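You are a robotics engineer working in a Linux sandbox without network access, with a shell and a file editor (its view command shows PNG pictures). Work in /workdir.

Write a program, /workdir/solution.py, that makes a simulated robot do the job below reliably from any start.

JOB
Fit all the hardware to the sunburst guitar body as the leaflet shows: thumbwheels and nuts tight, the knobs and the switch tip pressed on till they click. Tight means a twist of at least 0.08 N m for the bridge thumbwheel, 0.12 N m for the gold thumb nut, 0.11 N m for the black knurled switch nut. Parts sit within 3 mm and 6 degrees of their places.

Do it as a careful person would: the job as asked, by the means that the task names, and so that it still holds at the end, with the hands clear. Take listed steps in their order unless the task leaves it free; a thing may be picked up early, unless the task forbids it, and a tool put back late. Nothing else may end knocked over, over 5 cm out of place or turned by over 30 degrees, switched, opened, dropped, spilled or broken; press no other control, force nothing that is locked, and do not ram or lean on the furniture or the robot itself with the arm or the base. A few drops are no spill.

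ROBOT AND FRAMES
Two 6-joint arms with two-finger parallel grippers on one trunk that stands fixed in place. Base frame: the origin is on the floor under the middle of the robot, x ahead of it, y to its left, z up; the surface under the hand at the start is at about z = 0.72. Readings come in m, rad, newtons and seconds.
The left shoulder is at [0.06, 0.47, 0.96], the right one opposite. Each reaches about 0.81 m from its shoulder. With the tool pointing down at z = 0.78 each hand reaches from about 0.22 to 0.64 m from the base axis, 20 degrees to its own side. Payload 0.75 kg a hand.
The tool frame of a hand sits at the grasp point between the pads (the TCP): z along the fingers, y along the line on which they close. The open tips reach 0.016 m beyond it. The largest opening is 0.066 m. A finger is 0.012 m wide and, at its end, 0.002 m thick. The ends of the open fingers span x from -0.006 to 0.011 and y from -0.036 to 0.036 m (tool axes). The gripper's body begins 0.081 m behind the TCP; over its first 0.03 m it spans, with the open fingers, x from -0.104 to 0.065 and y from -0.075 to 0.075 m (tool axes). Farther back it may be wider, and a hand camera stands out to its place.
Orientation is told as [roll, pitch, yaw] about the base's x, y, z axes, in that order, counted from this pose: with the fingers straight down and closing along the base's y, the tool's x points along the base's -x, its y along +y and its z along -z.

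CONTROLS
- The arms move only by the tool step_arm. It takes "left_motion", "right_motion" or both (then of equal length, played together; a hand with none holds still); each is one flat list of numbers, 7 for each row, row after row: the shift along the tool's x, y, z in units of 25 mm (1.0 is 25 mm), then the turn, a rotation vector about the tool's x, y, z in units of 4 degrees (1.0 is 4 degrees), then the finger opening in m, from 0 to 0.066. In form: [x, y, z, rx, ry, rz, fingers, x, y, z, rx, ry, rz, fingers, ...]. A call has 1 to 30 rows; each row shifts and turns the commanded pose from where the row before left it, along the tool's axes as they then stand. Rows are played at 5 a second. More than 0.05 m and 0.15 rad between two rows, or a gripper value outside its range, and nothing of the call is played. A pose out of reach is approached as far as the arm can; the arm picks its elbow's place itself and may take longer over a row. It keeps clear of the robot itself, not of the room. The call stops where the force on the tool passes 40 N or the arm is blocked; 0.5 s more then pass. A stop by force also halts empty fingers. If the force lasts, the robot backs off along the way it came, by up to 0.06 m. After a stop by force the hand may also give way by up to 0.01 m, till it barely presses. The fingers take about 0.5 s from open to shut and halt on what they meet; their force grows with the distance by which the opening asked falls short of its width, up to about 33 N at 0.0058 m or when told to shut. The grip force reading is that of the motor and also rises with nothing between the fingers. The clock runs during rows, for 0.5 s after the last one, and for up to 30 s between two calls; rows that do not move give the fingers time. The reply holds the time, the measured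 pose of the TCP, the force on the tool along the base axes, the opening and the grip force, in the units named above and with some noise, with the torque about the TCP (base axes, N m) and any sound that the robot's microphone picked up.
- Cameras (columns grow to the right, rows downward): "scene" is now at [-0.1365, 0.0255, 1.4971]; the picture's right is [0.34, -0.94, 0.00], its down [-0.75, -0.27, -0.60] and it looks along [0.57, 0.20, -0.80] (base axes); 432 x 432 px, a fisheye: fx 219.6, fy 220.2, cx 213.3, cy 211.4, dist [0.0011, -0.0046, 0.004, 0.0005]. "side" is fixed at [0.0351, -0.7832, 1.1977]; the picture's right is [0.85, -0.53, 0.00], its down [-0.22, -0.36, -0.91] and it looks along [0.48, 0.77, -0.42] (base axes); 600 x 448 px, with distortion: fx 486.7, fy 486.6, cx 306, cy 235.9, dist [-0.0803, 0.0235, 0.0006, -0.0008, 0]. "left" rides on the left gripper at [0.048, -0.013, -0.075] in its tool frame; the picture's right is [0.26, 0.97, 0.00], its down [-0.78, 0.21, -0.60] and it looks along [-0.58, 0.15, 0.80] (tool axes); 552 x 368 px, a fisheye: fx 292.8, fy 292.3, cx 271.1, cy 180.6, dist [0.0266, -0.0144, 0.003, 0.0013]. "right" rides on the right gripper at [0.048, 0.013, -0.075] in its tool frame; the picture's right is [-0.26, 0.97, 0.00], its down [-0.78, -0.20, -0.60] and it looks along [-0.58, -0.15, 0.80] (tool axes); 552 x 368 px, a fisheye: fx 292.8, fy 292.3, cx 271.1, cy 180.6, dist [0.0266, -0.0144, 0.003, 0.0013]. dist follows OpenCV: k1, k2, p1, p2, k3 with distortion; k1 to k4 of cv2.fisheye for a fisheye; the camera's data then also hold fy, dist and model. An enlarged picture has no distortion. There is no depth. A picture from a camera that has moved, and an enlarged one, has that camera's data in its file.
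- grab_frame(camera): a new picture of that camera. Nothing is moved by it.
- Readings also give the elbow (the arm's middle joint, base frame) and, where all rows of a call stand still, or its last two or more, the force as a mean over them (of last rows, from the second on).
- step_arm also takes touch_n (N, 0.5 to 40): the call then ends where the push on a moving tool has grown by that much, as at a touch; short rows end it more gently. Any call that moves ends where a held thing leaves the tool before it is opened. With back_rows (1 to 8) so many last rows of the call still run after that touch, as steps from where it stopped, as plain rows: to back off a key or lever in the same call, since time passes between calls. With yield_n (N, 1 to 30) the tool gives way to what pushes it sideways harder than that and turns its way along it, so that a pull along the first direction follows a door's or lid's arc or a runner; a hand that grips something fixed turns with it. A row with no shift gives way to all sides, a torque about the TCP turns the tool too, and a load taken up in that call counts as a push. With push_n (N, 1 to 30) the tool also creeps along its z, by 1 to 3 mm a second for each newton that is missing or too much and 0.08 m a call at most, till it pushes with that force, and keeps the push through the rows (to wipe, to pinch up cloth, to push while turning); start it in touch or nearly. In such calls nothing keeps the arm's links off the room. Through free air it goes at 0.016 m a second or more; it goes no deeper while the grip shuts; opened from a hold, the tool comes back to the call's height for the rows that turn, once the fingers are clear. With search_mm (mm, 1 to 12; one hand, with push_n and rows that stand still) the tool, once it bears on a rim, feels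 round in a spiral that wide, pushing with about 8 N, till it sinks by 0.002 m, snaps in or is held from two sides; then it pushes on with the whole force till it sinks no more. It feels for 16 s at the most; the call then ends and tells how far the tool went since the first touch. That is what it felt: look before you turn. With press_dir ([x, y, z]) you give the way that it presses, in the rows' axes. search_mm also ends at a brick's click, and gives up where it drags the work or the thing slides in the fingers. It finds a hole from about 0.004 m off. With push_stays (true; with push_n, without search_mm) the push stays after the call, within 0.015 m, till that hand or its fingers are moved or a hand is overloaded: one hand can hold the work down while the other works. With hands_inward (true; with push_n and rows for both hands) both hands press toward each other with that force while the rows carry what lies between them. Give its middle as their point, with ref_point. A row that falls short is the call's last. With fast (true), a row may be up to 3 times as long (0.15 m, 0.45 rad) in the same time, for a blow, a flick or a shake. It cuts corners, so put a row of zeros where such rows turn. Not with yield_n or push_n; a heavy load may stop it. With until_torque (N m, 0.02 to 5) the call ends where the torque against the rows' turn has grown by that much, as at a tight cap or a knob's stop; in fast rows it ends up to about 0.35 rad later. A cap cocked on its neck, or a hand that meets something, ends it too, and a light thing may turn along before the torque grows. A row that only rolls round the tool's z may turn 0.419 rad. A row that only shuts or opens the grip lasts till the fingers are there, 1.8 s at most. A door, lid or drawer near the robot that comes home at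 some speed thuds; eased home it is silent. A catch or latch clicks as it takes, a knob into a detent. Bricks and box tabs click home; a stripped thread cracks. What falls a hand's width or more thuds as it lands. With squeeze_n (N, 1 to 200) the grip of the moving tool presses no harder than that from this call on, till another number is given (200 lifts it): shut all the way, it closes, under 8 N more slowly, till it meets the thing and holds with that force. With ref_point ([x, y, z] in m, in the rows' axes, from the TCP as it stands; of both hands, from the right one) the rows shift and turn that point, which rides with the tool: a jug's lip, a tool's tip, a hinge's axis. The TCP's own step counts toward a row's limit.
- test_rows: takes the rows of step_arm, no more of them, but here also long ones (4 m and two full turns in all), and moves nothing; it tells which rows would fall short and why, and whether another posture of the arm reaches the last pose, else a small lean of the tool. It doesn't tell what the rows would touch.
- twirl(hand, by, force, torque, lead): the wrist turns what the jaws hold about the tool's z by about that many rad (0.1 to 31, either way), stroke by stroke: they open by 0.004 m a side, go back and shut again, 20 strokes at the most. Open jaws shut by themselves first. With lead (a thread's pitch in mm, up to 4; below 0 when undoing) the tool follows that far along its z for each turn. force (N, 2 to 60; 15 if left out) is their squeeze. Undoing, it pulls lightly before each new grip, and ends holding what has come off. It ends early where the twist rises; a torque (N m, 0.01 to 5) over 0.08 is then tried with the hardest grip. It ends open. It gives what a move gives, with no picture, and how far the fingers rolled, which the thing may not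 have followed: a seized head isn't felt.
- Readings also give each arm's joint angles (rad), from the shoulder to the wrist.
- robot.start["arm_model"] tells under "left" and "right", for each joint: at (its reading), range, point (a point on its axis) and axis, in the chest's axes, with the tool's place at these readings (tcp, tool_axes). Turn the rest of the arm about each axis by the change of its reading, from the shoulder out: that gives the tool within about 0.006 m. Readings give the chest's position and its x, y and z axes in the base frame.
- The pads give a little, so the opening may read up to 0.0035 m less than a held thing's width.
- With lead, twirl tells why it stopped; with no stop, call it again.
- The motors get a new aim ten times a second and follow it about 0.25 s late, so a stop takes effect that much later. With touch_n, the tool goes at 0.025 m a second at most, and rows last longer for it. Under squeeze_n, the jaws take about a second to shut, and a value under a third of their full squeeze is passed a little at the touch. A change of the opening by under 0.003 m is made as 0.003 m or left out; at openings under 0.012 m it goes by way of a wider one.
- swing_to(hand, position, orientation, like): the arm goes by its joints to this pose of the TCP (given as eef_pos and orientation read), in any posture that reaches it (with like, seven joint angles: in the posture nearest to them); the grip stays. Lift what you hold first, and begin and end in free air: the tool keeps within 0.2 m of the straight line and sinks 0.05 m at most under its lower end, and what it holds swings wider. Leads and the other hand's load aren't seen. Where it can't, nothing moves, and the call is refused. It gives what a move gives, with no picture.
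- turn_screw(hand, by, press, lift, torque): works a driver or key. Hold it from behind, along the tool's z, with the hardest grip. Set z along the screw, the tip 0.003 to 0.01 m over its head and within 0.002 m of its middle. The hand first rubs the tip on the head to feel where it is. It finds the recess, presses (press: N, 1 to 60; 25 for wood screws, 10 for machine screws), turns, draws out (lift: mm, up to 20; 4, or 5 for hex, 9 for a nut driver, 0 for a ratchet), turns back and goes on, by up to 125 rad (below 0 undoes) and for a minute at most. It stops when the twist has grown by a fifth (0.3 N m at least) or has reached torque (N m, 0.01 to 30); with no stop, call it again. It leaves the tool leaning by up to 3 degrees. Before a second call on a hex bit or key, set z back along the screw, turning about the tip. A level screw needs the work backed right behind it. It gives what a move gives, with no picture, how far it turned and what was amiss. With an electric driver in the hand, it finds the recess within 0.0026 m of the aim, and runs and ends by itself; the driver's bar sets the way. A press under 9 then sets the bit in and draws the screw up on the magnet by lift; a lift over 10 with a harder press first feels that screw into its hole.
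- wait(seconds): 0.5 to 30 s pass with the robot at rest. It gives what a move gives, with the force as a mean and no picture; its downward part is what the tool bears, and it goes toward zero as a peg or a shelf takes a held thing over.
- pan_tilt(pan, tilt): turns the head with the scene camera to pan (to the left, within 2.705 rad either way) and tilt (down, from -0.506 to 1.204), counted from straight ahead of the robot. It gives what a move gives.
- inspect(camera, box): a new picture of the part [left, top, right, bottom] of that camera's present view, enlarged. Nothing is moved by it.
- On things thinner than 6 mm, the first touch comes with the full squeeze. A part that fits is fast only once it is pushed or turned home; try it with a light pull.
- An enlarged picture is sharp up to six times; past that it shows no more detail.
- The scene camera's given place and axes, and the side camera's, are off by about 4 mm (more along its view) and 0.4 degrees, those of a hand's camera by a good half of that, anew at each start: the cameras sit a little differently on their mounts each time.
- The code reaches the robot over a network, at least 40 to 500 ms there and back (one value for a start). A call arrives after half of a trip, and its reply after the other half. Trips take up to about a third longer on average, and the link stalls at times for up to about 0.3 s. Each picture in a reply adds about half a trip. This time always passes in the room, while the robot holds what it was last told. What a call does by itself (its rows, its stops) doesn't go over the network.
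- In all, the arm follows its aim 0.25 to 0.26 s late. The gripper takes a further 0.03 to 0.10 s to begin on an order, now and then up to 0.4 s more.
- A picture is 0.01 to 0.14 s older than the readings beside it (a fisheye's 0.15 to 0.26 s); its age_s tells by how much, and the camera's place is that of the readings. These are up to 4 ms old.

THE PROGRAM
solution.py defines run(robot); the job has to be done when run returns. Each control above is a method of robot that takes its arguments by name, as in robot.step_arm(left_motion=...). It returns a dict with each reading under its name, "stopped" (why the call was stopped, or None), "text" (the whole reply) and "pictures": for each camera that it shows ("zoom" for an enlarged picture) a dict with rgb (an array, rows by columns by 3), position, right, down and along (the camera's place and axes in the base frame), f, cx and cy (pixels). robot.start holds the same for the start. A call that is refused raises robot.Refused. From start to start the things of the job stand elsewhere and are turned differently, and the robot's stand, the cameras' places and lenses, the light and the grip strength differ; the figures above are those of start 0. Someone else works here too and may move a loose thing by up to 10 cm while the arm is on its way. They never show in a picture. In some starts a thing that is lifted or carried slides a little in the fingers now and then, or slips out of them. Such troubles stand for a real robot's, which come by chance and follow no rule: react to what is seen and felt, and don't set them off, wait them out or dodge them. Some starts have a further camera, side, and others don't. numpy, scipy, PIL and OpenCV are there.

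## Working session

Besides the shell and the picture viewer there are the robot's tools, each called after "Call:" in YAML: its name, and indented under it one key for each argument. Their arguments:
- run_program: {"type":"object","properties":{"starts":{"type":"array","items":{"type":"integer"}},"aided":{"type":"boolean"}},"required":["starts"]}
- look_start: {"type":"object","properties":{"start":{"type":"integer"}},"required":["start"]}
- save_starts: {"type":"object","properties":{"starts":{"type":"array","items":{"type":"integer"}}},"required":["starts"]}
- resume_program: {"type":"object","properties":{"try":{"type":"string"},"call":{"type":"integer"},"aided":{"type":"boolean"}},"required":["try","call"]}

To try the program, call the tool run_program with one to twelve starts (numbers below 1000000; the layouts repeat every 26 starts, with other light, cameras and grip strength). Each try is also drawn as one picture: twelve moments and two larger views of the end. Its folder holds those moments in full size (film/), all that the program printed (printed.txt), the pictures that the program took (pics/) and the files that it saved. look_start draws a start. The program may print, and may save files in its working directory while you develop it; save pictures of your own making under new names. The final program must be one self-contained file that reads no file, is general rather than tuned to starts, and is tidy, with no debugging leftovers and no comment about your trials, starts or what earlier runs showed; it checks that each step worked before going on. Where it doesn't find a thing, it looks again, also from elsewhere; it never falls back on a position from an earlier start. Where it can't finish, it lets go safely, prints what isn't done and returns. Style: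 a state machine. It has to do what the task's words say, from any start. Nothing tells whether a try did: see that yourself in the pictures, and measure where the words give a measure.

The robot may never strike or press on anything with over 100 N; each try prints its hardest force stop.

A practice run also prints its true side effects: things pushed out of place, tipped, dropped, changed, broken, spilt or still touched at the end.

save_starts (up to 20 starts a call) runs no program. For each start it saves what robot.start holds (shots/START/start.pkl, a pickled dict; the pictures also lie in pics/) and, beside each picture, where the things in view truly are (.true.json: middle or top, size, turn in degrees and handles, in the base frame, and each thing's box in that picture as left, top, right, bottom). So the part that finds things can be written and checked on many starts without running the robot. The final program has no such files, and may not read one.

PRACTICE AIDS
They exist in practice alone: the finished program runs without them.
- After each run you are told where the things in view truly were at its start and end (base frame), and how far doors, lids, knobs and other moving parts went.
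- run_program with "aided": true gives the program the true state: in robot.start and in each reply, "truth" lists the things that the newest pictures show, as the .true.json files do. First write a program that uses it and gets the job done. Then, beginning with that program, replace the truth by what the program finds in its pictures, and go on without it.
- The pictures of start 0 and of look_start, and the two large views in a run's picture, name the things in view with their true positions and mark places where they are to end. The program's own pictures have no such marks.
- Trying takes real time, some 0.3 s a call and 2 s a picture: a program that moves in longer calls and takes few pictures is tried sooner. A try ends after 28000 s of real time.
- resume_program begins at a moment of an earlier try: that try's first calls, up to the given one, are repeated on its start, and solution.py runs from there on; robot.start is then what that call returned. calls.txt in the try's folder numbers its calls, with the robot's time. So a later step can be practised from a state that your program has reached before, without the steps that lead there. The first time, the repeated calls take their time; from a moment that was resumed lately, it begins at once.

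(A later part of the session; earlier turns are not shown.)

Call:
run_program:
  starts: [30,37,35,29,32,55,38,34,28,33,36,39]

```text
start 30: the program ran to its end; ended at 345 s after 212 calls; force stops 0; side effects: none; picture: runs/026_start30/film.png
truly, at the start (base frame, m): cream twin-coil pickup middle [0.687, 0.208, 0.742], turned 76.0 degrees; pickup ring middle [0.69, 0.318, 0.733], turned -90.0 degrees; black twin-coil pickup middle [0.534, 0.24, 0.742], turned 3.0 degrees; pickup ring middle [0.575, 0.318, 0.733], turned -90.0 degrees; narrow copper coil middle [0.461, 0.211, 0.742], turned 92.0 degrees; white coil cover middle [0.445, 0.334, 0.736], turned -113.0 degrees; six-saddle bridge middle [0.623, -0.367, 0.736], turned -94.0 degrees; gold tailpiece middle [0.67, -0.465, 0.735], turned -90.0 degrees; cream switch washer middle [0.485, -0.355, 0.738], turned -90.0 degrees; barrel jack middle [0.664, -0.521, 0.743], turned 175.0 degrees; bridge thumbwheel middle [0.638, -0.429, 0.732], turned -29.0 degrees; gold thumb nut middle [0.452, -0.415, 0.735], turned 13.0 degrees; bridge thumbwheel middle [0.696, -0.363, 0.732], turned -122.0 degrees; gold thumb nut middle [0.578, -0.493, 0.735], turned -92.0 degrees; amber speed knob middle [0.392, -0.354, 0.732], turned 68.0 degrees; amber speed knob middle [0.457, -0.456, 0.736], turned -29.0 degrees
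truly, at the end (base frame, m): cream twin-coil pickup middle [0.687, 0.208, 0.742], turned 76.0 degrees; pickup ring middle [0.69, 0.318, 0.733], turned -90.0 degrees; black twin-coil pickup middle [0.534, 0.24, 0.742], turned 3.0 degrees; pickup ring middle [0.575, 0.318, 0.733], turned -90.0 degrees; narrow copper coil middle [0.461, 0.211, 0.742], turned 92.0 degrees; white coil cover middle [0.445, 0.334, 0.736], turned -113.0 degrees; six-saddle bridge middle [0.623, -0.367, 0.736], turned -94.0 degrees; gold tailpiece middle [0.67, -0.465, 0.735], turned -90.0 degrees; cream switch washer middle [0.485, -0.355, 0.738], turned -90.0 degrees; barrel jack middle [0.664, -0.521, 0.743], turned 175.0 degrees; bridge thumbwheel middle [0.638, -0.429, 0.732], turned -29.0 degrees; gold thumb nut middle [0.452, -0.415, 0.735], turned 13.0 degrees; bridge thumbwheel middle [0.696, -0.363, 0.732], turned -122.0 degrees; gold thumb nut middle [0.578, -0.493, 0.735], turned -92.0 degrees; amber speed knob middle [0.391, -0.354, 0.732], turned 69.0 degrees; amber speed knob middle [0.487, -0.025, 0.784], turned 60.0 degrees
Fitted: switch tip
Fitted: amber knob
All the hardware is fitted.

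start 37: the program ran to its end; ended at 324 s after 192 calls; force stops 0; side effects: none; picture: runs/026_start37/film.png
truly, at the start (base frame, m): cream twin-coil pickup middle [0.678, 0.265, 0.742], turned -65.0 degrees; pickup ring middle [0.69, 0.368, 0.733], turned -90.0 degrees; black twin-coil pickup middle [0.407, 0.268, 0.742], turned -103.0 degrees; pickup ring middle [0.575, 0.368, 0.733], turned -90.0 degrees; narrow copper coil middle [0.491, 0.284, 0.742], turned -150.0 degrees; white coil cover middle [0.46, 0.368, 0.736], turned -90.0 degrees; six-saddle bridge middle [0.615, -0.332, 0.736], turned 0.0 degrees; gold tailpiece middle [0.67, -0.415, 0.735], turned -90.0 degrees; cream switch washer middle [0.485, -0.305, 0.738], turned -90.0 degrees; barrel jack middle [0.552, -0.473, 0.743], turned -55.0 degrees; bridge thumbwheel middle [0.475, -0.338, 0.732], turned -42.0 degrees; gold thumb nut middle [0.704, -0.297, 0.735], turned 34.0 degrees; bridge thumbwheel middle [0.448, -0.406, 0.732], turned 107.0 degrees; gold thumb nut middle [0.597, -0.451, 0.735], turned 152.0 degrees; amber speed knob middle [0.403, -0.315, 0.736], turned -15.0 degrees; amber speed knob middle [0.404, -0.427, 0.736], turned 60.0 degrees
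truly, at the end (base frame, m): cream twin-coil pickup middle [0.678, 0.265, 0.742], turned -65.0 degrees; pickup ring middle [0.69, 0.368, 0.733], turned -90.0 degrees; black twin-coil pickup middle [0.407, 0.268, 0.742], turned -103.0 degrees; pickup ring middle [0.575, 0.368, 0.733], turned -90.0 degrees; narrow copper coil middle [0.491, 0.284, 0.742], turned -150.0 degrees; white coil cover middle [0.46, 0.368, 0.736], turned -90.0 degrees; six-saddle bridge middle [0.615, -0.332, 0.736], turned 0.0 degrees; gold tailpiece middle [0.67, -0.415, 0.735], turned -90.0 degrees; cream switch washer middle [0.485, -0.305, 0.738], turned -90.0 degrees; barrel jack middle [0.552, -0.473, 0.743], turned -55.0 degrees; bridge thumbwheel middle [0.475, -0.338, 0.732], turned -42.0 degrees; gold thumb nut middle [0.704, -0.297, 0.735], turned 34.0 degrees; bridge thumbwheel middle [0.448, -0.406, 0.732], turned 107.0 degrees; gold thumb nut middle [0.597, -0.451, 0.735], turned 152.0 degrees; amber speed knob middle [0.403, -0.315, 0.736], turned -15.0 degrees; amber speed knob middle [0.404, -0.427, 0.736], turned 59.0 degrees
Fitted: switch tip
Fitted: black knob
All the hardware is fitted.

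start 35: the program ran to its end; ended at 319 s after 206 calls; force stops 0; side effects: none; picture: runs/026_start35/film.png
truly, at the start (base frame, m): cream twin-coil pickup middle [0.677, 0.264, 0.742], turned 146.0 degrees; pickup ring middle [0.69, 0.368, 0.733], turned -90.0 degrees; black twin-coil pickup middle [0.521, 0.263, 0.742], turned 156.0 degrees; pickup ring middle [0.534, 0.385, 0.733], turned 60.0 degrees; narrow copper coil middle [0.432, 0.252, 0.742], turned 96.0 degrees; white coil cover middle [0.419, 0.368, 0.736], turned -179.0 degrees; six-saddle bridge middle [0.67, -0.34, 0.736], turned -90.0 degrees; gold tailpiece middle [0.699, -0.397, 0.735], turned 126.0 degrees; cream switch washer middle [0.485, -0.305, 0.738], turned -90.0 degrees; barrel jack middle [0.585, -0.448, 0.743], turned -69.0 degrees; bridge thumbwheel middle [0.715, -0.298, 0.732], turned -97.0 degrees; gold thumb nut middle [0.424, -0.319, 0.735], turned -9.0 degrees; bridge thumbwheel middle [0.636, -0.3, 0.732], turned 24.0 degrees; gold thumb nut middle [0.665, -0.479, 0.735], turned -18.0 degrees; amber speed knob middle [0.496, -0.373, 0.736], turned 70.0 degrees; amber speed knob middle [0.439, -0.375, 0.736], turned 162.0 degrees
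truly, at the end (base frame, m): cream twin-coil pickup middle [0.677, 0.264, 0.742], turned 146.0 degrees; pickup ring middle [0.69, 0.368, 0.733], turned -90.0 degrees; black twin-coil pickup middle [0.521, 0.263, 0.742], turned 156.0 degrees; pickup ring middle [0.534, 0.385, 0.733], turned 60.0 degrees; narrow copper coil middle [0.432, 0.252, 0.742], turned 95.0 degrees; white coil cover middle [0.419, 0.368, 0.736], turned -179.0 degrees; six-saddle bridge middle [0.67, -0.34, 0.736], turned -90.0 degrees; gold tailpiece middle [0.699, -0.397, 0.735], turned 126.0 degrees; cream switch washer middle [0.485, -0.305, 0.738], turned -90.0 degrees; barrel jack middle [0.585, -0.448, 0.743], turned -70.0 degrees; bridge thumbwheel middle [0.715, -0.298, 0.732], turned -97.0 degrees; gold thumb nut middle [0.424, -0.319, 0.735], turned -9.0 degrees; bridge thumbwheel middle [0.636, -0.3, 0.732], turned 24.0 degrees; gold thumb nut middle [0.665, -0.479, 0.735], turned -18.0 degrees; amber speed knob middle [0.484, 0.095, 0.784], turned 121.0 degrees; amber speed knob middle [0.439, -0.375, 0.736], turned 162.0 degrees
Fitted: switch tip
Fitted: amber knob
All the hardware is fitted.

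start 29: the program ran to its end; ended at 332 s after 210 calls; force stops 0; side effects: none; picture: runs/026_start29/film.png
truly, at the start (base frame, m): cream twin-coil pickup middle [0.429, 0.526, 0.742], turned 88.0 degrees; pickup ring middle [0.607, 0.512, 0.733], turned -177.0 degrees; black twin-coil pickup middle [0.505, 0.419, 0.742], turned 50.0 degrees; pickup ring middle [0.525, 0.518, 0.733], turned -90.0 degrees; narrow copper coil middle [0.404, 0.393, 0.742], turned 82.0 degrees; white coil cover middle [0.356, 0.493, 0.736], turned -19.0 degrees; six-saddle bridge middle [0.62, -0.19, 0.736], turned -90.0 degrees; gold tailpiece middle [0.634, -0.271, 0.735], turned -81.0 degrees; cream switch washer middle [0.435, -0.155, 0.738], turned -90.0 degrees; barrel jack middle [0.468, -0.28, 0.743], turned -170.0 degrees; bridge thumbwheel middle [0.611, -0.151, 0.732], turned 114.0 degrees; gold thumb nut middle [0.464, -0.243, 0.735], turned -177.0 degrees; bridge thumbwheel middle [0.585, -0.224, 0.732], turned -160.0 degrees; gold thumb nut middle [0.358, -0.305, 0.735], turned -137.0 degrees; amber speed knob middle [0.385, -0.155, 0.736], turned -90.0 degrees; amber speed knob middle [0.539, -0.174, 0.736], turned -133.0 degrees
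truly, at the end (base frame, m): cream twin-coil pickup middle [0.429, 0.526, 0.742], turned 88.0 degrees; pickup ring middle [0.607, 0.512, 0.733], turned -177.0 degrees; black twin-coil pickup middle [0.505, 0.419, 0.742], turned 50.0 degrees; pickup ring middle [0.525, 0.518, 0.733], turned -90.0 degrees; narrow copper coil middle [0.404, 0.393, 0.742], turned 82.0 degrees; white coil cover middle [0.356, 0.493, 0.736], turned -19.0 degrees; six-saddle bridge middle [0.62, -0.19, 0.736], turned -90.0 degrees; gold tailpiece middle [0.634, -0.271, 0.735], turned -81.0 degrees; cream switch washer middle [0.435, -0.155, 0.738], turned -90.0 degrees; barrel jack middle [0.468, -0.28, 0.743], turned -170.0 degrees; bridge thumbwheel middle [0.611, -0.151, 0.732], turned 114.0 degrees; gold thumb nut middle [0.464, -0.243, 0.735], turned -177.0 degrees; bridge thumbwheel middle [0.585, -0.224, 0.732], turned -160.0 degrees; gold thumb nut middle [0.358, -0.305, 0.735], turned -137.0 degrees; amber speed knob middle [0.385, -0.155, 0.736], turned -90.0 degrees; amber speed knob middle [0.539, -0.174, 0.736], turned -133.0 degrees
Fitted: switch tip
Fitted: black knob
All the hardware is fitted.

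start 32: the program ran to its end; ended at 426 s after 216 calls; force stops 0; side effects: none; picture: runs/026_start32/film.png
truly, at the start (base frame, m): cream twin-coil pickup middle [0.618, 0.382, 0.742], turned -69.0 degrees; pickup ring middle [0.572, 0.46, 0.733], turned 79.0 degrees; black twin-coil pickup middle [0.525, 0.385, 0.742], turned -90.0 degrees; pickup ring middle [0.458, 0.48, 0.733], turned -11.0 degrees; narrow copper coil middle [0.366, 0.366, 0.742], turned -106.0 degrees; white coil cover middle [0.389, 0.45, 0.736], turned 8.0 degrees; six-saddle bridge middle [0.62, -0.24, 0.736], turned -90.0 degrees; gold tailpiece middle [0.638, -0.321, 0.735], turned -30.0 degrees; cream switch washer middle [0.435, -0.205, 0.738], turned -90.0 degrees; barrel jack middle [0.548, -0.344, 0.743], turned -79.0 degrees; bridge thumbwheel middle [0.466, -0.249, 0.732], turned 171.0 degrees; gold thumb nut middle [0.341, -0.224, 0.726], turned 48.0 degrees; bridge thumbwheel middle [0.492, -0.286, 0.732], turned -177.0 degrees; gold thumb nut middle [0.503, -0.357, 0.735], turned 35.0 degrees; amber speed knob middle [0.582, -0.199, 0.736], turned -174.0 degrees; amber speed knob middle [0.402, -0.264, 0.736], turned -57.0 degrees
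truly, at the end (base frame, m): cream twin-coil pickup middle [0.618, 0.382, 0.742], turned -69.0 degrees; pickup ring middle [0.572, 0.46, 0.733], turned 79.0 degrees; black twin-coil pickup middle [0.525, 0.385, 0.742], turned -90.0 degrees; pickup ring middle [0.458, 0.48, 0.733], turned -11.0 degrees; narrow copper coil middle [0.366, 0.366, 0.742], turned -106.0 degrees; white coil cover middle [0.389, 0.45, 0.736], turned 8.0 degrees; six-saddle bridge middle [0.62, -0.24, 0.736], turned -90.0 degrees; gold tailpiece middle [0.638, -0.321, 0.735], turned -30.0 degrees; cream switch washer middle [0.435, -0.205, 0.738], turned -90.0 degrees; barrel jack middle [0.548, -0.344, 0.743], turned -79.0 degrees; bridge thumbwheel middle [0.466, -0.249, 0.732], turned 171.0 degrees; gold thumb nut middle [0.341, -0.224, 0.726], turned 48.0 degrees; bridge thumbwheel middle [0.492, -0.286, 0.732], turned -177.0 degrees; gold thumb nut middle [0.503, -0.357, 0.735], turned 35.0 degrees; amber speed knob middle [0.437, 0.125, 0.784], turned -149.0 degrees; amber speed knob middle [0.402, -0.264, 0.736], turned -57.0 degrees
Fitted: switch tip
Fitted: amber knob
All the hardware is fitted.

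start 55: the program ran to its end; ended at 356 s after 208 calls; force stops 0; side effects: none; picture: runs/026_start55/film.png
truly, at the start (base frame, m): cream twin-coil pickup middle [0.429, 0.526, 0.742], turned 88.0 degrees; pickup ring middle [0.607, 0.512, 0.733], turned -177.0 degrees; black twin-coil pickup middle [0.505, 0.419, 0.742], turned 50.0 degrees; pickup ring middle [0.525, 0.518, 0.733], turned -90.0 degrees; narrow copper coil middle [0.404, 0.393, 0.742], turned 82.0 degrees; white coil cover middle [0.356, 0.493, 0.736], turned -19.0 degrees; six-saddle bridge middle [0.62, -0.19, 0.736], turned -90.0 degrees; gold tailpiece middle [0.634, -0.271, 0.735], turned -81.0 degrees; cream switch washer middle [0.435, -0.155, 0.738], turned -90.0 degrees; barrel jack middle [0.468, -0.28, 0.743], turned -170.0 degrees; bridge thumbwheel middle [0.611, -0.151, 0.732], turned 114.0 degrees; gold thumb nut middle [0.464, -0.243, 0.735], turned -177.0 degrees; bridge thumbwheel middle [0.585, -0.224, 0.732], turned -160.0 degrees; gold thumb nut middle [0.358, -0.305, 0.735], turned -137.0 degrees; amber speed knob middle [0.385, -0.155, 0.736], turned -90.0 degrees; amber speed knob middle [0.539, -0.174, 0.736], turned -133.0 degrees
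truly, at the end (base frame, m): cream twin-coil pickup middle [0.429, 0.526, 0.742], turned 88.0 degrees; pickup ring middle [0.607, 0.512, 0.733], turned -177.0 degrees; black twin-coil pickup middle [0.505, 0.419, 0.742], turned 50.0 degrees; pickup ring middle [0.525, 0.518, 0.733], turned -90.0 degrees; narrow copper coil middle [0.404, 0.393, 0.742], turned 82.0 degrees; white coil cover middle [0.356, 0.493, 0.736], turned -19.0 degrees; six-saddle bridge middle [0.62, -0.19, 0.736], turned -90.0 degrees; gold tailpiece middle [0.634, -0.271, 0.735], turned -81.0 degrees; cream switch washer middle [0.435, -0.155, 0.738], turned -90.0 degrees; barrel jack middle [0.468, -0.28, 0.743], turned -170.0 degrees; bridge thumbwheel middle [0.611, -0.151, 0.732], turned 114.0 degrees; gold thumb nut middle [0.464, -0.243, 0.735], turned -177.0 degrees; bridge thumbwheel middle [0.585, -0.224, 0.732], turned -160.0 degrees; gold thumb nut middle [0.358, -0.305, 0.735], turned -137.0 degrees; amber speed knob middle [0.385, -0.155, 0.736], turned -90.0 degrees; amber speed knob middle [0.539, -0.174, 0.736], turned -133.0 degrees
Fitted: switch tip
Fitted: black knob
All the hardware is fitted.

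start 38: the program ran to its end; ended at 351 s after 192 calls; force stops 0; side effects: none; picture: runs/026_start38/film.png
truly, at the start (base frame, m): cream twin-coil pickup middle [0.613, 0.291, 0.742], turned -149.0 degrees; pickup ring middle [0.64, 0.368, 0.733], turned -90.0 degrees; black twin-coil pickup middle [0.478, 0.264, 0.742], turned 166.0 degrees; pickup ring middle [0.471, 0.363, 0.733], turned 64.0 degrees; narrow copper coil middle [0.369, 0.275, 0.742], turned 14.0 degrees; white coil cover middle [0.38, 0.37, 0.736], turned 8.0 degrees; six-saddle bridge middle [0.659, -0.318, 0.736], turned 74.0 degrees; gold tailpiece middle [0.658, -0.38, 0.735], turned 115.0 degrees; cream switch washer middle [0.435, -0.305, 0.738], turned -90.0 degrees; barrel jack middle [0.539, -0.495, 0.729], turned -163.0 degrees; bridge thumbwheel middle [0.399, -0.355, 0.732], turned -16.0 degrees; gold thumb nut middle [0.462, -0.421, 0.735], turned 99.0 degrees; bridge thumbwheel middle [0.339, -0.333, 0.723], turned 38.0 degrees; gold thumb nut middle [0.621, -0.448, 0.735], turned -64.0 degrees; amber speed knob middle [0.385, -0.305, 0.736], turned -90.0 degrees; amber speed knob middle [0.332, -0.421, 0.727], turned 14.0 degrees
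truly, at the end (base frame, m): cream twin-coil pickup middle [0.613, 0.291, 0.742], turned -149.0 degrees; pickup ring middle [0.64, 0.368, 0.733], turned -90.0 degrees; black twin-coil pickup middle [0.478, 0.264, 0.742], turned 166.0 degrees; pickup ring middle [0.471, 0.363, 0.733], turned 64.0 degrees; narrow copper coil middle [0.369, 0.275, 0.742], turned 14.0 degrees; white coil cover middle [0.38, 0.37, 0.736], turned 8.0 degrees; six-saddle bridge middle [0.659, -0.318, 0.736], turned 74.0 degrees; gold tailpiece middle [0.658, -0.38, 0.735], turned 115.0 degrees; cream switch washer middle [0.435, -0.305, 0.738], turned -90.0 degrees; barrel jack middle [0.539, -0.495, 0.729], turned -163.0 degrees; bridge thumbwheel middle [0.399, -0.355, 0.732], turned -16.0 degrees; gold thumb nut middle [0.462, -0.421, 0.735], turned 99.0 degrees; bridge thumbwheel middle [0.339, -0.333, 0.723], turned 38.0 degrees; gold thumb nut middle [0.621, -0.448, 0.735], turned -64.0 degrees; amber speed knob middle [0.385, -0.305, 0.736], turned -90.0 degrees; amber speed knob middle [0.433, 0.095, 0.784], turned -157.0 degrees
Fitted: switch tip
Fitted: amber knob
All the hardware is fitted.

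start 34: the program ran to its end; ended at 346 s after 185 calls; force stops 0; side effects: none; picture: runs/026_start34/film.png
truly, at the start (base frame, m): cream twin-coil pickup middle [0.64, 0.285, 0.742], turned -90.0 degrees; pickup ring middle [0.64, 0.368, 0.733], turned -90.0 degrees; black twin-coil pickup middle [0.433, 0.238, 0.742], turned -89.0 degrees; pickup ring middle [0.504, 0.373, 0.733], turned -19.0 degrees; narrow copper coil middle [0.401, 0.305, 0.742], turned 119.0 degrees; white coil cover middle [0.514, 0.259, 0.736], turned -39.0 degrees; six-saddle bridge middle [0.62, -0.34, 0.736], turned -90.0 degrees; gold tailpiece middle [0.659, -0.413, 0.735], turned -14.0 degrees; cream switch washer middle [0.435, -0.305, 0.738], turned -90.0 degrees; barrel jack middle [0.608, -0.453, 0.743], turned -173.0 degrees; bridge thumbwheel middle [0.332, -0.398, 0.723], turned 138.0 degrees; gold thumb nut middle [0.553, -0.295, 0.735], turned -90.0 degrees; bridge thumbwheel middle [0.497, -0.395, 0.732], turned -113.0 degrees; gold thumb nut middle [0.426, -0.475, 0.735], turned -128.0 degrees; amber speed knob middle [0.34, -0.301, 0.732], turned 109.0 degrees; amber speed knob middle [0.427, -0.419, 0.736], turned 51.0 degrees
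truly, at the end (base frame, m): cream twin-coil pickup middle [0.64, 0.285, 0.742], turned -90.0 degrees; pickup ring middle [0.64, 0.368, 0.733], turned -90.0 degrees; black twin-coil pickup middle [0.433, 0.238, 0.742], turned -89.0 degrees; pickup ring middle [0.504, 0.373, 0.733], turned -19.0 degrees; narrow copper coil middle [0.401, 0.305, 0.742], turned 119.0 degrees; white coil cover middle [0.514, 0.259, 0.736], turned -39.0 degrees; six-saddle bridge middle [0.62, -0.34, 0.736], turned -90.0 degrees; gold tailpiece middle [0.659, -0.413, 0.735], turned -14.0 degrees; cream switch washer middle [0.435, -0.305, 0.738], turned -90.0 degrees; barrel jack middle [0.608, -0.453, 0.743], turned -173.0 degrees; bridge thumbwheel middle [0.332, -0.398, 0.723], turned 138.0 degrees; gold thumb nut middle [0.553, -0.295, 0.735], turned -90.0 degrees; bridge thumbwheel middle [0.497, -0.395, 0.732], turned -113.0 degrees; gold thumb nut middle [0.426, -0.475, 0.735], turned -128.0 degrees; amber speed knob middle [0.34, -0.301, 0.732], turned 110.0 degrees; amber speed knob middle [0.427, -0.419, 0.736], turned 51.0 degrees
Fitted: switch tip
Fitted: black knob
All the hardware is fitted.

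start 28: the program ran to its end; ended at 310 s after 208 calls; force stops 0; side effects: none; picture: runs/026_start28/film.png
truly, at the start (base frame, m): cream twin-coil pickup middle [0.394, 0.211, 0.742], turned -151.0 degrees; pickup ring middle [0.54, 0.318, 0.733], turned -90.0 degrees; black twin-coil pickup middle [0.27, 0.254, 0.742], turned 106.0 degrees; pickup ring middle [0.425, 0.318, 0.733], turned -90.0 degrees; narrow copper coil middle [0.333, 0.256, 0.742], turned -2.0 degrees; white coil cover middle [0.544, 0.225, 0.736], turned 113.0 degrees; six-saddle bridge middle [0.52, -0.39, 0.736], turned -90.0 degrees; gold tailpiece middle [0.52, -0.465, 0.735], turned -90.0 degrees; cream switch washer middle [0.335, -0.355, 0.738], turned -90.0 degrees; barrel jack middle [0.519, -0.528, 0.743], turned -130.0 degrees; bridge thumbwheel middle [0.445, -0.355, 0.732], turned 134.0 degrees; gold thumb nut middle [0.492, -0.422, 0.735], turned -46.0 degrees; bridge thumbwheel middle [0.297, -0.416, 0.732], turned 76.0 degrees; gold thumb nut middle [0.474, -0.513, 0.735], turned -119.0 degrees; amber speed knob middle [0.336, -0.405, 0.736], turned -10.0 degrees; amber speed knob middle [0.23, -0.4, 0.727], turned -10.0 degrees
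truly, at the end (base frame, m): cream twin-coil pickup middle [0.394, 0.211, 0.742], turned -151.0 degrees; pickup ring middle [0.54, 0.318, 0.733], turned -90.0 degrees; black twin-coil pickup middle [0.27, 0.254, 0.742], turned 105.0 degrees; pickup ring middle [0.425, 0.318, 0.733], turned -90.0 degrees; narrow copper coil middle [0.333, 0.256, 0.742], turned -2.0 degrees; white coil cover middle [0.544, 0.225, 0.736], turned 113.0 degrees; six-saddle bridge middle [0.52, -0.39, 0.736], turned -90.0 degrees; gold tailpiece middle [0.52, -0.465, 0.735], turned -90.0 degrees; cream switch washer middle [0.335, -0.355, 0.738], turned -90.0 degrees; barrel jack middle [0.519, -0.528, 0.743], turned -131.0 degrees; bridge thumbwheel middle [0.445, -0.355, 0.732], turned 134.0 degrees; gold thumb nut middle [0.492, -0.422, 0.735], turned -46.0 degrees; bridge thumbwheel middle [0.297, -0.416, 0.732], turned 76.0 degrees; gold thumb nut middle [0.474, -0.513, 0.735], turned -119.0 degrees; amber speed knob middle [0.336, -0.405, 0.736], turned -10.0 degrees; amber speed knob middle [0.336, -0.027, 0.784], turned -36.0 degrees
Fitted: amber knob
Fitted: black knob
Fitted: switch tip
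All the hardware is fitted.

start 33: the program ran to its end; ended at 437 s after 224 calls; force stops 0; side effects: none; picture: runs/026_start33/film.png
truly, at the start (base frame, m): cream twin-coil pickup middle [0.54, 0.285, 0.742], turned -90.0 degrees; pickup ring middle [0.54, 0.368, 0.733], turned -90.0 degrees; black twin-coil pickup middle [0.425, 0.285, 0.742], turned -90.0 degrees; pickup ring middle [0.416, 0.386, 0.733], turned 152.0 degrees; narrow copper coil middle [0.337, 0.285, 0.742], turned -120.0 degrees; white coil cover middle [0.255, 0.295, 0.736], turned -35.0 degrees; six-saddle bridge middle [0.434, -0.415, 0.736], turned -12.0 degrees; gold tailpiece middle [0.52, -0.415, 0.735], turned -90.0 degrees; cream switch washer middle [0.335, -0.305, 0.738], turned -90.0 degrees; barrel jack middle [0.525, -0.459, 0.743], turned -81.0 degrees; bridge thumbwheel middle [0.24, -0.296, 0.723], turned 127.0 degrees; gold thumb nut middle [0.241, -0.393, 0.726], turned -74.0 degrees; bridge thumbwheel middle [0.539, -0.35, 0.732], turned -10.0 degrees; gold thumb nut middle [0.479, -0.462, 0.735], turned 166.0 degrees; amber speed knob middle [0.285, -0.305, 0.736], turned -90.0 degrees; amber speed knob middle [0.285, -0.401, 0.736], turned -90.0 degrees
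truly, at the end (base frame, m): cream twin-coil pickup middle [0.54, 0.285, 0.742], turned -90.0 degrees; pickup ring middle [0.54, 0.368, 0.733], turned -90.0 degrees; black twin-coil pickup middle [0.425, 0.285, 0.742], turned -90.0 degrees; pickup ring middle [0.416, 0.386, 0.733], turned 152.0 degrees; narrow copper coil middle [0.337, 0.285, 0.742], turned -120.0 degrees; white coil cover middle [0.255, 0.295, 0.736], turned -35.0 degrees; six-saddle bridge middle [0.434, -0.415, 0.736], turned -12.0 degrees; gold tailpiece middle [0.52, -0.415, 0.735], turned -90.0 degrees; cream switch washer middle [0.335, -0.305, 0.738], turned -90.0 degrees; barrel jack middle [0.525, -0.459, 0.743], turned -81.0 degrees; bridge thumbwheel middle [0.24, -0.296, 0.723], turned 127.0 degrees; gold thumb nut middle [0.241, -0.393, 0.726], turned -74.0 degrees; bridge thumbwheel middle [0.539, -0.35, 0.732], turned -10.0 degrees; gold thumb nut middle [0.479, -0.462, 0.735], turned 166.0 degrees; amber speed knob middle [0.285, -0.305, 0.736], turned -90.0 degrees; amber speed knob middle [0.334, 0.096, 0.784], turned -162.0 degrees
Fitted: amber knob
Fitted: black knob
Fitted: switch tip
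All the hardware is fitted.

start 36: the program ran to its end; ended at 453 s after 250 calls; force stops 0; side effects: none; picture: runs/026_start36/film.png
truly, at the start (base frame, m): cream twin-coil pickup middle [0.516, 0.392, 0.742], turned -91.0 degrees; pickup ring middle [0.54, 0.468, 0.733], turned -90.0 degrees; black twin-coil pickup middle [0.398, 0.362, 0.742], turned -81.0 degrees; pickup ring middle [0.403, 0.47, 0.733], turned 166.0 degrees; narrow copper coil middle [0.323, 0.407, 0.742], turned 174.0 degrees; white coil cover middle [0.267, 0.379, 0.736], turned 42.0 degrees; six-saddle bridge middle [0.483, -0.262, 0.736], turned -112.0 degrees; gold tailpiece middle [0.52, -0.315, 0.735], turned -90.0 degrees; cream switch washer middle [0.335, -0.205, 0.738], turned -90.0 degrees; barrel jack middle [0.337, -0.366, 0.743], turned -168.0 degrees; bridge thumbwheel middle [0.409, -0.251, 0.732], turned 102.0 degrees; gold thumb nut middle [0.238, -0.265, 0.726], turned -126.0 degrees; bridge thumbwheel middle [0.447, -0.208, 0.732], turned -12.0 degrees; gold thumb nut middle [0.299, -0.333, 0.735], turned -27.0 degrees; amber speed knob middle [0.285, -0.205, 0.736], turned -90.0 degrees; amber speed knob middle [0.229, -0.199, 0.732], turned -88.0 degrees
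truly, at the end (base frame, m): cream twin-coil pickup middle [0.516, 0.392, 0.742], turned -92.0 degrees; pickup ring middle [0.54, 0.468, 0.733], turned -90.0 degrees; black twin-coil pickup middle [0.398, 0.362, 0.742], turned -81.0 degrees; pickup ring middle [0.403, 0.47, 0.733], turned 166.0 degrees; narrow copper coil middle [0.323, 0.407, 0.742], turned 174.0 degrees; white coil cover middle [0.267, 0.379, 0.736], turned 42.0 degrees; six-saddle bridge middle [0.483, -0.262, 0.736], turned -113.0 degrees; gold tailpiece middle [0.52, -0.315, 0.735], turned -90.0 degrees; cream switch washer middle [0.335, -0.205, 0.738], turned -90.0 degrees; barrel jack middle [0.337, -0.366, 0.743], turned -168.0 degrees; bridge thumbwheel middle [0.409, -0.251, 0.732], turned 101.0 degrees; gold thumb nut middle [0.238, -0.265, 0.726], turned -126.0 degrees; bridge thumbwheel middle [0.447, -0.208, 0.732], turned -12.0 degrees; gold thumb nut middle [0.299, -0.333, 0.735], turned -28.0 degrees; amber speed knob middle [0.337, 0.125, 0.784], turned -103.0 degrees; amber speed knob middle [0.229, -0.199, 0.732], turned -88.0 degrees
Fitted: amber knob
Fitted: black knob
Fitted: switch tip
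All the hardware is fitted.

start 39: the program ran to its end; ended at 546 s after 291 calls; force stops 0; side effects: none; picture: runs/026_start39/film.png
truly, at the start (base frame, m): cream twin-coil pickup middle [0.563, 0.253, 0.742], turned -126.0 degrees; pickup ring middle [0.59, 0.368, 0.733], turned -90.0 degrees; black twin-coil pickup middle [0.452, 0.296, 0.742], turned 75.0 degrees; pickup ring middle [0.475, 0.368, 0.733], turned -90.0 degrees; narrow copper coil middle [0.323, 0.283, 0.742], turned 69.0 degrees; white coil cover middle [0.336, 0.386, 0.736], turned 43.0 degrees; six-saddle bridge middle [0.592, -0.327, 0.736], turned -88.0 degrees; gold tailpiece middle [0.57, -0.415, 0.735], turned -90.0 degrees; cream switch washer middle [0.385, -0.305, 0.738], turned -90.0 degrees; barrel jack middle [0.419, -0.494, 0.729], turned 167.0 degrees; bridge thumbwheel middle [0.373, -0.342, 0.732], turned 161.0 degrees; gold thumb nut middle [0.599, -0.362, 0.735], turned 103.0 degrees; bridge thumbwheel middle [0.287, -0.385, 0.723], turned -81.0 degrees; gold thumb nut middle [0.474, -0.445, 0.735], turned -42.0 degrees; amber speed knob middle [0.528, -0.37, 0.736], turned 87.0 degrees; amber speed knob middle [0.335, -0.401, 0.736], turned -90.0 degrees
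truly, at the end (base frame, m): cream twin-coil pickup middle [0.563, 0.253, 0.742], turned -126.0 degrees; pickup ring middle [0.59, 0.368, 0.733], turned -90.0 degrees; black twin-coil pickup middle [0.452, 0.296, 0.742], turned 75.0 degrees; pickup ring middle [0.475, 0.368, 0.733], turned -90.0 degrees; narrow copper coil middle [0.323, 0.283, 0.742], turned 69.0 degrees; white coil cover middle [0.336, 0.386, 0.736], turned 43.0 degrees; six-saddle bridge middle [0.592, -0.327, 0.736], turned -88.0 degrees; gold tailpiece middle [0.57, -0.415, 0.735], turned -90.0 degrees; cream switch washer middle [0.385, -0.305, 0.738], turned -90.0 degrees; barrel jack middle [0.419, -0.494, 0.729], turned 167.0 degrees; bridge thumbwheel middle [0.373, -0.342, 0.732], turned 161.0 degrees; gold thumb nut middle [0.599, -0.362, 0.735], turned 103.0 degrees; bridge thumbwheel middle [0.287, -0.385, 0.723], turned -81.0 degrees; gold thumb nut middle [0.474, -0.445, 0.735], turned -42.0 degrees; amber speed knob middle [0.383, 0.095, 0.784], turned 165.0 degrees; amber speed knob middle [0.335, -0.401, 0.736], turned -90.0 degrees
Fitted: amber knob
Fitted: black knob
Fitted: switch tip
All the hardware is fitted.
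```

```bash
cd /workdir; for r in runs/026_*; do echo "== $r"; grep -a "^MISHAP\|^CHECK\|'push'\|^STATE SEARCH\|^STATE REGRIP" $r/log.txt | sed "s/  */ /g; s/rows 0 touch//; s/Mz.*grip [0-9.]*//; s/ yaw.*//; s/^[LR] t [0-9]* //; s/{'push': /p/; s/}//; s/heard: //; s/CHECK //; s/seen True//" | cut -c1-90 | tr '\n' ';' ; echo; grep -a -A3 "'push'.*snap" $r/log.txt | grep -a "miss" | sed 's/  */ /g; s/ F .*//' | tr '\n' ';'; echo; done
```

```text
== runs/026_start28
 F [-2.8 -4.8 14.9]  p14 snap;amber knob  q 0.841 xyz [0.2 0.2 3.5] axis [ 0.2 -0.3]; F [-3.4 -6.7 15.2]  p14 ; F [-2.4 -5.4 19.7]  p18 snap;black knob  q 0.767 xyz [-0.4 0.1 3.3] axis [ 0.3 -0.3]; F [ 2.9 1.9 11.3]  p9 ; F [-0.3 0.5 16.1]  p14 snap;switch tip  q 0.698 xyz [ 0.1 0.1 13.5] axis [ 0.1 -0.5];
R t 165 rows 5 miss [ -1.8 -4.4 -19.7 -27.5 10.1 -2.4];R t 215 rows 5 miss [ -2.1 -3.5 -18.8 -13.7 8.4 -0.2];
== runs/026_start29
 F [ 1.7 -2.3 10.1]  p9 ; F [-2.4 1.5 15.6]  p14 snap;switch tip  q 0.624 xyz [-0.1 0.2 13.8] axis [-0.6 1.1]; F [-3.9 2.4 15.1]  p14 ;black knob  q 0.8 xyz [-0.2 0.4 3.9] axis [-0.6 0.2];STATE REGRIP black knob tries 3 real 819 cpu 35.9 pic 82; F [-4.6 2.4 14.9]  p14 ; F [-0.6 1. 19.9]  p18 snap;black knob  q 0.85 xyz [-0.3 0.5 4. ] axis [-0.1 -0.5];
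L t 326 rows 5 miss [ -5.9 3.2 -11.7 18.4 26.2 -4.3];
== runs/026_start30
STATE SEARCH switch tip tries 2 real 313 cpu 40.4 pic 36; F [ 4.1 2.1 11. ]  p9 ; F [-3.4 -0.2 14.3]  p14 snap;switch tip  q 0.547 xyz [-0.1 -0.1 14. ] axis [-0.4 0.4]; F [-4.6 -4.7 14.1]  p14 snap;amber knob  q 0.871 xyz [0.1 0.4 2.9] axis [-1.4 -0.5];
R t 337 rows 5 miss [ -3.3 -4.7 -22.9 -21.7 20.6 -5.9];
== runs/026_start32
 F [-3.7 -3.4 10.3]  p9 ; F [-0.1 0. 16.1]  p14 snap;switch tip  q 0.68 xyz [-0.1 -0.2 13.9] axis [-0.5 -0. ]; F [-1.8 0.9 13.7]  p14 snap;amber knob  q 0.839 xyz [-0.5 0.6 3.8] axis [-0.6 0.6];
L t 416 rows 5 miss [ -4.9 4.4 -16.7 18.7 23.7 -3. ];
== runs/026_start33
 F [-2.3 -4.8 13. ]  p14 ; F [-1.1 -3.3 20.7]  p18 snap;amber knob  q 0.759 xyz [-0.1 0.3 2.9] axis [-0.7 -1.7]; F [-0.3 -1.9 14.9]  p14 ; F [-1.7 -5.8 18.8]  p18 snap;black knob  q 0.705 xyz [-0.4 0.4 3. ] axis [-0.3 -1.4]; F [-2.5 -1.5 10.1]  p9 ; F [-4. -3.7 14.7]  p14 snap;switch tip  q 0.715 xyz [ 0.2 0.1 13.6] axis [0.2 0.5];
R t 216 rows 5 miss [ -5.6 -13.2 -33.7 1. -0.1 7.7];R t 278 rows 5 miss [ -2.4 -8.1 -28.6 -37.5 11.1 0.4];
== runs/026_start34
 F [0.6 0. 9.7]  p9 ; F [-2.9 -2.1 13.5]  p14 snap;switch tip  q 0.614 xyz [ 0.2 -0. 13.9] axis [-0.3 0.1]; F [-1.2 1.8 14.6]  p14 snap;black knob  q 0.823 xyz [0.3 0. 2.6] axis [-0.6 0.4];
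L t 337 rows 5 miss [ -5.3 5.4 -15.3 26.7 27.1 7.5];
== runs/026_start35
 F [ 2.6 2.4 10.3]  p9 ; F [-1.2 0.6 15.1]  p14 snap;switch tip  q 0.593 xyz [-0.1 0.1 14.1] axis [-0.9 -1.2]; F [-3.6 4.5 15.6]  p14 ; F [-3.9 3.8 19.8]  p18 snap;amber knob  q 0.761 xyz [0.1 0.1 2.8] axis [-0.9 1.2];
L t 310 rows 5 miss [ -7.4 6.7 -26.4 35.5 35.3 -3.8];
== runs/026_start36
 F [-3.8 4.1 13.7]  p14 snap;amber knob  q 0.835 xyz [0.1 0.6 3.5] axis [-0.3 0.2]; F [-2.4 3.5 17.1]  p14 snap;black knob  q 0.563 xyz [ 0.3 -0.3 1.8] axis [0.8 0.1]; F [ 4.9 3.7 10.7]  p9 ; F [-1.6 -0.7 14.3]  p14 snap;switch tip  q 0.497 xyz [-0.1 0.1 13.9] axis [ 0. -0.1];
L t 245 rows 5 miss [ -3.1 4.5 -12.7 18.8 14.9 -3.6];L t 337 rows 5 miss [ -2.4 3. -9.1 17.2 13.9 -10.8];
== runs/026_start37
 F [-1.8 -1.4 10.3]  p9 ; F [-7.7 -4.9 15.3]  p14 snap;switch tip  q 0.685 xyz [-0.5 -0.2 14.2] axis [-0.3 -0.1]; F [-4.9 -5.9 15.7]  p14 ; F [-4.2 -6.7 19.5]  p18 snap;black knob  q 0.681 xyz [1.7 3.7 2.1] axis [-0.2 -0.6];
R t 314 rows 5 miss [ -4.9 -7.8 -32.8 -45.8 28.8 0.5];
== runs/026_start38
 F [ 2.6 1.4 10.6]  p9 ; F [-2.7 -1.4 15.1]  p14 snap;switch tip  q 0.537 xyz [ 0.3 0.3 13.6] axis [-0. -0.6]; F [-3. 4.1 14.7]  p14 snap;amber knob  q 0.863 xyz [0.3 0.2 3.2] axis [-0.8 0.5];
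L t 342 rows 5 miss [ -5.4 5.5 -20.3 33.3 33.5 -1.5];
== runs/026_start39
 F [-2.9 3. 16.2]  p14 ; F [-3. 2.6 18.8]  p18 snap;amber knob  q 0.785 xyz [-0.3 0.4 3.4] axis [-0.6 0.6]; F [-3. -3.3 15.1]  p14 ; F [-1.3 -2.1 18.9]  p18 ;black knob  q 0.874 xyz [-0.5 -0.2 4.3] axis [-0.7 -1.1];STATE REGRIP black knob tries 2 real 938 cpu 47.7 pic 83; F [-3.2 2.9 15.2]  p14 ; F [-0.8 0.4 17.6]  p18 snap;black knob  q 0.831 xyz [-0.3 0.1 4.2] axis [-0.2 0.5];STATE SEARCH switch tip tries 2 real 1069 cpu 51.2 pic 95; F [ 0.8 -0.9 10.9]  p9 ; F [-2.5 -2.4 14.4]  p14 snap;switch tip  q 0.565 xyz [-0.1 -0. 14.1] axis [-2.1 -1.1];
L t 267 rows 5 miss [ -4.3 5.6 -18.4 24.1 21.1 1.6];L t 385 rows 5 miss [ -4.8 6.7 -21.6 34.2 22.9 1.6];
== runs/026_start55
 F [-1.4 0.6 10.5]  p9 ; F [-5.4 5.5 15.5]  p14 snap;switch tip  q 0.639 xyz [-0.7 0.5 14.2] axis [-0.4 0.6]; F [-3.7 2. 16.6]  p14 ; F [-3.8 2.5 17.3]  p18 snap;black knob  q 0.811 xyz [-0.2 -0. 3.1] axis [-0.1 0.8];
L t 348 rows 5 miss [ -5.7 5.4 -14.3 22.5 24.1 3. ];
```

```bash
cd /workdir; for r in 33 35 37 29; do echo "== $r"; grep -a "^[LR] t" runs/026_start$r/log.txt | grep -a -B1 -A3 "'push'.*snap" | sed 's/  */ /g; s/Mz [-0-9.]*//' | cut -c1-150; done; grep -a -A30 "^STATE PRESS black" runs/026_start29/log.txt | grep -a "^[LR] t\|^STATE" | head -8 | sed 's/  */ /g' | cut -c1-150;  grep -a -A30 "^STATE PRESS black" runs/026_start39/log.txt | grep -a "^[LR] t\|^STATE" | head -8| sed 's/  */ /g' | cut -c1-150
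```

```text
== 33
R t 206 rows 0 touch F [-2.3 -4.8 13. ]  gap 22.9 grip 31.6 {'push': 14} 
R t 212 rows 0 touch F [-1.1 -3.3 20.7]  gap 22.9 grip 31.6 {'push': 18} heard: snap
R t 214 rows 0 touch F [2.3 3.8 0.5]  gap 29.9 grip 0 right hand out of reach, approached as far as the arm can: row 1 (row 1: the arm can't take that
R t 216 rows 5 miss [ -5.6 -13.2 -33.7 1. -0.1 7.7] F [ 1.7 3.9 -3.8]  gap 29.9 grip 0 
R t 223 rows 23 miss [-3.1 2.1 1.3 13.6 -7.4 -0.6] F [ 4.8 2.3 -2.8]  gap 35.9 grip 0 
--
R t 267 rows 0 touch F [-0.3 -1.9 14.9]  gap 22.1 grip 30.9 {'push': 14} 
R t 273 rows 0 touch F [-1.7 -5.8 18.8]  gap 22.1 grip 30.8 {'push': 18} heard: snap
R t 276 rows 0 touch F [-0.6 -1.5 -0.5]  gap 30.1 grip 0.1 
R t 278 rows 5 miss [ -2.4 -8.1 -28.6 -37.5 11.1 0.4] F [ 2. 4.5 -4. ]  gap 30.1 grip 0 
R t 285 rows 25 miss [-3. 3.3 4.7 12.7 -9.6 -3.6] F [ 6.1 1.5 -2. ]  gap 66 grip 0.1 
--
R t 415 rows 0 touch F [-2.5 -1.5 10.1]  gap 8.7 grip 31.1 {'push': 9} 
R t 422 rows 0 touch F [-4. -3.7 14.7]  gap 8.7 grip 31.4 {'push': 14} heard: snap
R t 425 rows 0 touch F [0.4 1.2 0. ]  gap 15.7 grip 0 
R t 427 rows 5 miss [ -7.6 -5.3 -26.2 -40.5 41.6 -0.3] F [ 0.4 0.9 -3.8]  gap 15.7 grip 0 
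L t 430 rows 1 miss [-0.9 -0.4 2. 3.3 -6.4 -1.8] F [-1.4 -1.1 -2.1]  gap 66 grip 0 
== 35
R t 225 rows 0 touch F [ 2.6 2.4 10.3]  gap 8.6 grip 32.9 {'push': 9} 
R t 231 rows 0 touch F [-1.2 0.6 15.1]  gap 8.6 grip 33.2 {'push': 14} heard: snap
R t 233 rows 0 touch F [ 0.1 0. -0.1]  gap 15.7 grip 0.1 right hand out of reach, approached as far as the arm can: row 1 (row 1: the arm can't take t
R t 234 rows 5 miss [ -7.5 -5.6 -29.9 -2. -9.9 -1.7] F [10.5 6.1 -4.2]  gap 15.7 grip 0 
R t 238 rows 13 miss [-1.1 -2.3 1.4 8.5 4.7 -1.5] F [ 6.2 1.6 -3.1]  gap 35.7 grip 0.1 
--
L t 301 rows 0 touch F [-3.6 4.5 15.6]  gap 22.2 grip 33.3 {'push': 14} 
L t 307 rows 0 touch F [-3.9 3.8 19.8]  gap 22.2 grip 32.6 {'push': 18} heard: snap
L t 309 rows 0 touch F [-0.3 0.7 -0.4]  gap 30.2 grip 0 
L t 310 rows 5 miss [ -7.4 6.7 -26.4 35.5 35.3 -3.8] F [ 0.5 -0.7 -4.1]  gap 30.2 grip 0.1 
L t 317 rows 26 miss [ -1.8 2.5 -5.1 -12.2 3.6 4.7] F [4.9 2.4 0.6]  gap 30.2 grip 0 
== 37
R t 252 rows 0 touch F [-1.8 -1.4 10.3]  gap 8.8 grip 32.9 {'push': 9} 
R t 258 rows 0 touch F [-7.7 -4.9 15.3]  gap 8.8 grip 33.2 {'push': 14} heard: snap
R t 260 rows 0 touch F [3.7 1.5 9.1]  gap 15.8 grip 0 
R t 261 rows 5 miss [ -7.7 -5. -29.6 -24.3 47.2 -1.2] F [ 3.9 3. -2.7]  gap 15.8 grip 0.1 
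R t 266 rows 16 miss [-3.9 0.8 -1.6 6.3 0.4 -1.4] F [ 6.2 1.4 -2.2]  gap 35.7 grip 0.1 
--
R t 304 rows 0 touch F [-4.9 -5.9 15.7]  gap 22.3 grip 33 {'push': 14} 
R t 310 rows 0 touch F [-4.2 -6.7 19.5]  gap 22.1 grip 33.1 {'push': 18} heard: snap
R t 312 rows 0 touch F [-0.2 0.3 -0.1]  gap 30 grip 0.1 
R t 314 rows 5 miss [ -4.9 -7.8 -32.8 -45.8 28.8 0.5] F [ 2.3 3. -3.8]  gap 30 grip 0.1 
L t 315 rows 1 miss [-1.4 -1.4 1.4 3. -6.9 -0.6] F [ 0.4 -0.5 -0.3]  gap 65.9 grip 0 
== 29
L t 208 rows 0 touch F [ 1.7 -2.3 10.1]  gap 8.8 grip 24.6 {'push': 9} 
L t 214 rows 0 touch F [-2.4 1.5 15.6]  gap 8.8 grip 25 {'push': 14} heard: snap
L t 215 rows 0 touch F [-1.1 -0.2 6.8]  gap 16 grip 0 
L t 216 rows 5 miss [ -6.2 5.6 -29.2 38.8 42.8 -1.6] F [ 5.1 -5.1 -2.1]  gap 15.8 grip 0.1 
L t 224 rows 29 miss [ -0.2 -0.8 -0.5 1.8 -10.4 -0.9] F [4.6 1.7 1.4]  gap 15.8 grip 0.1 
--
L t 317 rows 0 touch F [-4.6 2.4 14.9]  gap 7 grip 0 {'push': 14} 
L t 323 rows 0 touch F [-0.6 1. 19.9]  gap 7 grip 0.1 {'push': 18} heard: snap
L t 324 rows 0 touch F [-0.3 0.3 18.4]  gap 7 grip 0.2 
L t 326 rows 5 miss [ -5.9 3.2 -11.7 18.4 26.2 -4.3] F [-0.2 -0.5 -4.2]  gap 7 grip 0 
L t 330 rows 17 miss [-1.6 -0.6 -1.8 -8.9 -1.9 -1.1] F [ 1.6 0.4 -3.5]  gap 7 grip 0 
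STATE PRESS black knob tries 2 real 778 cpu 35.6 pic 80
L t 300 rows 0 touch F [-3.9 2.4 15.1] Mz 0.02 gap 22.5 grip 25.2 {'push': 14} 
STATE RELEASE black knob tries 2 real 805 cpu 35.7 pic 80
L t 301 rows 0 touch F [-3. 2. 15.4] Mz 0.03 gap 29.5 grip 0.1 
L t 303 rows 5 miss [ -4.4 1.8 -10.1 6.3 23.7 -6.9] F [-0.1 -0.4 -4.3] Mz -0.06 gap 29.5 grip 0 
STATE CHECK black knob tries 2 real 815 cpu 35.7 pic 80
STATE REGRIP black knob tries 3 real 819 cpu 35.9 pic 82
L t 305 rows 4 miss [-0.2 0.8 -0.6 2.6 -5.2 4.7] F [-4.8 2.9 0.4] Mz -0.03 gap 7 grip 0.1 
STATE PRESS black knob tries 1 real 878 cpu 47.4 pic 81
R t 334 rows 0 touch F [-3. -3.3 15.1] Mz -0.02 gap 23 grip 25.7 {'push': 14} 
R t 340 rows 0 touch F [-1.3 -2.1 18.9] Mz -0.02 gap 22.4 grip 26 {'push': 18} 
STATE RELEASE black knob tries 1 real 923 cpu 47.4 pic 81
R t 342 rows 0 touch F [-1.1 -2.2 -0.7] Mz -0.01 gap 29.4 grip 0.1 
R t 344 rows 5 miss [ -4.2 -7.2 -25. -33.5 21.9 0.3] F [ 1. 0.8 -3.3] Mz -0.02 gap 29.4 grip 0 
STATE CHECK black knob tries 1 real 934 cpu 47.4 pic 81
STATE REGRIP black knob tries 2 real 938 cpu 47.7 pic 83
```

```bash
cd /workdir; grep -n "push_n" runs/026_start28/calls.txt | cut -c1-60,1000- | head; head -c 600 runs/026_start28/calls.txt; grep -a "'push'" runs/026_start28/log.txt | cut -c1-30; awk '{print substr($0,1,70)}' runs/026_start28/calls.txt | grep -n " 15[0-9]\.\| 16[0-9]\." | head -12
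```

```text
1 6.0 s step_arm
2 8.8 s step_arm
3 9.9 s pan_tilt
4 10.0 s grab_frame
5 10.2 s inspect
6 15.6 s step_arm
7 15.7 s grab_frame
8 15.9 s inspect
9 19.6 s step_arm
10 19.6 s grab_frame
11 24.0 s step_arm
12 24.1 s grab_frame
13 27.7 s step_arm
14 27.8 s grab_frame
15 34.4 s step_arm
16 36.5 s step_arm
17 36.6 s grab_frame
18 42.2 s step_arm
19 43.2 s step_arm
20 47.5 s step_arm
21 47.6 s grab_frame
22 47.8 s inspect
23 51.3 s step_arm
24 51.3 s grab_frame
25 56.0 s step_arm
26 56.0 s grab_frame
27 59.7 s step_arm
28 59.7 s grab_frame
29 66.4 s step_arm
30 68.5 s step_arm
31 68.6 s grab_frame
32 7R t 162 rows 0 touch  F [-2.8 
R t 207 rows 0 touch  F [-3.4 
R t 213 rows 0 touch  F [-2.4 
R t 293 rows 0 touch  F [ 2.9 
R t 299 rows 0 touch  F [-0.3 
85:85 150.0 s step_arm
86:86 150.1 s grab_frame
87:87 150.2 s inspect
88:88 151.2 s step_arm
89:89 153.2 s step_arm
90:90 153.2 s grab_frame
91:91 153.4 s inspect
92:92 154.6 s step_arm
93:93 154.7 s grab_frame
94:94 154.8 s inspect
95:95 156.4 s step_arm
96:96 156.5 s grab_frame
```

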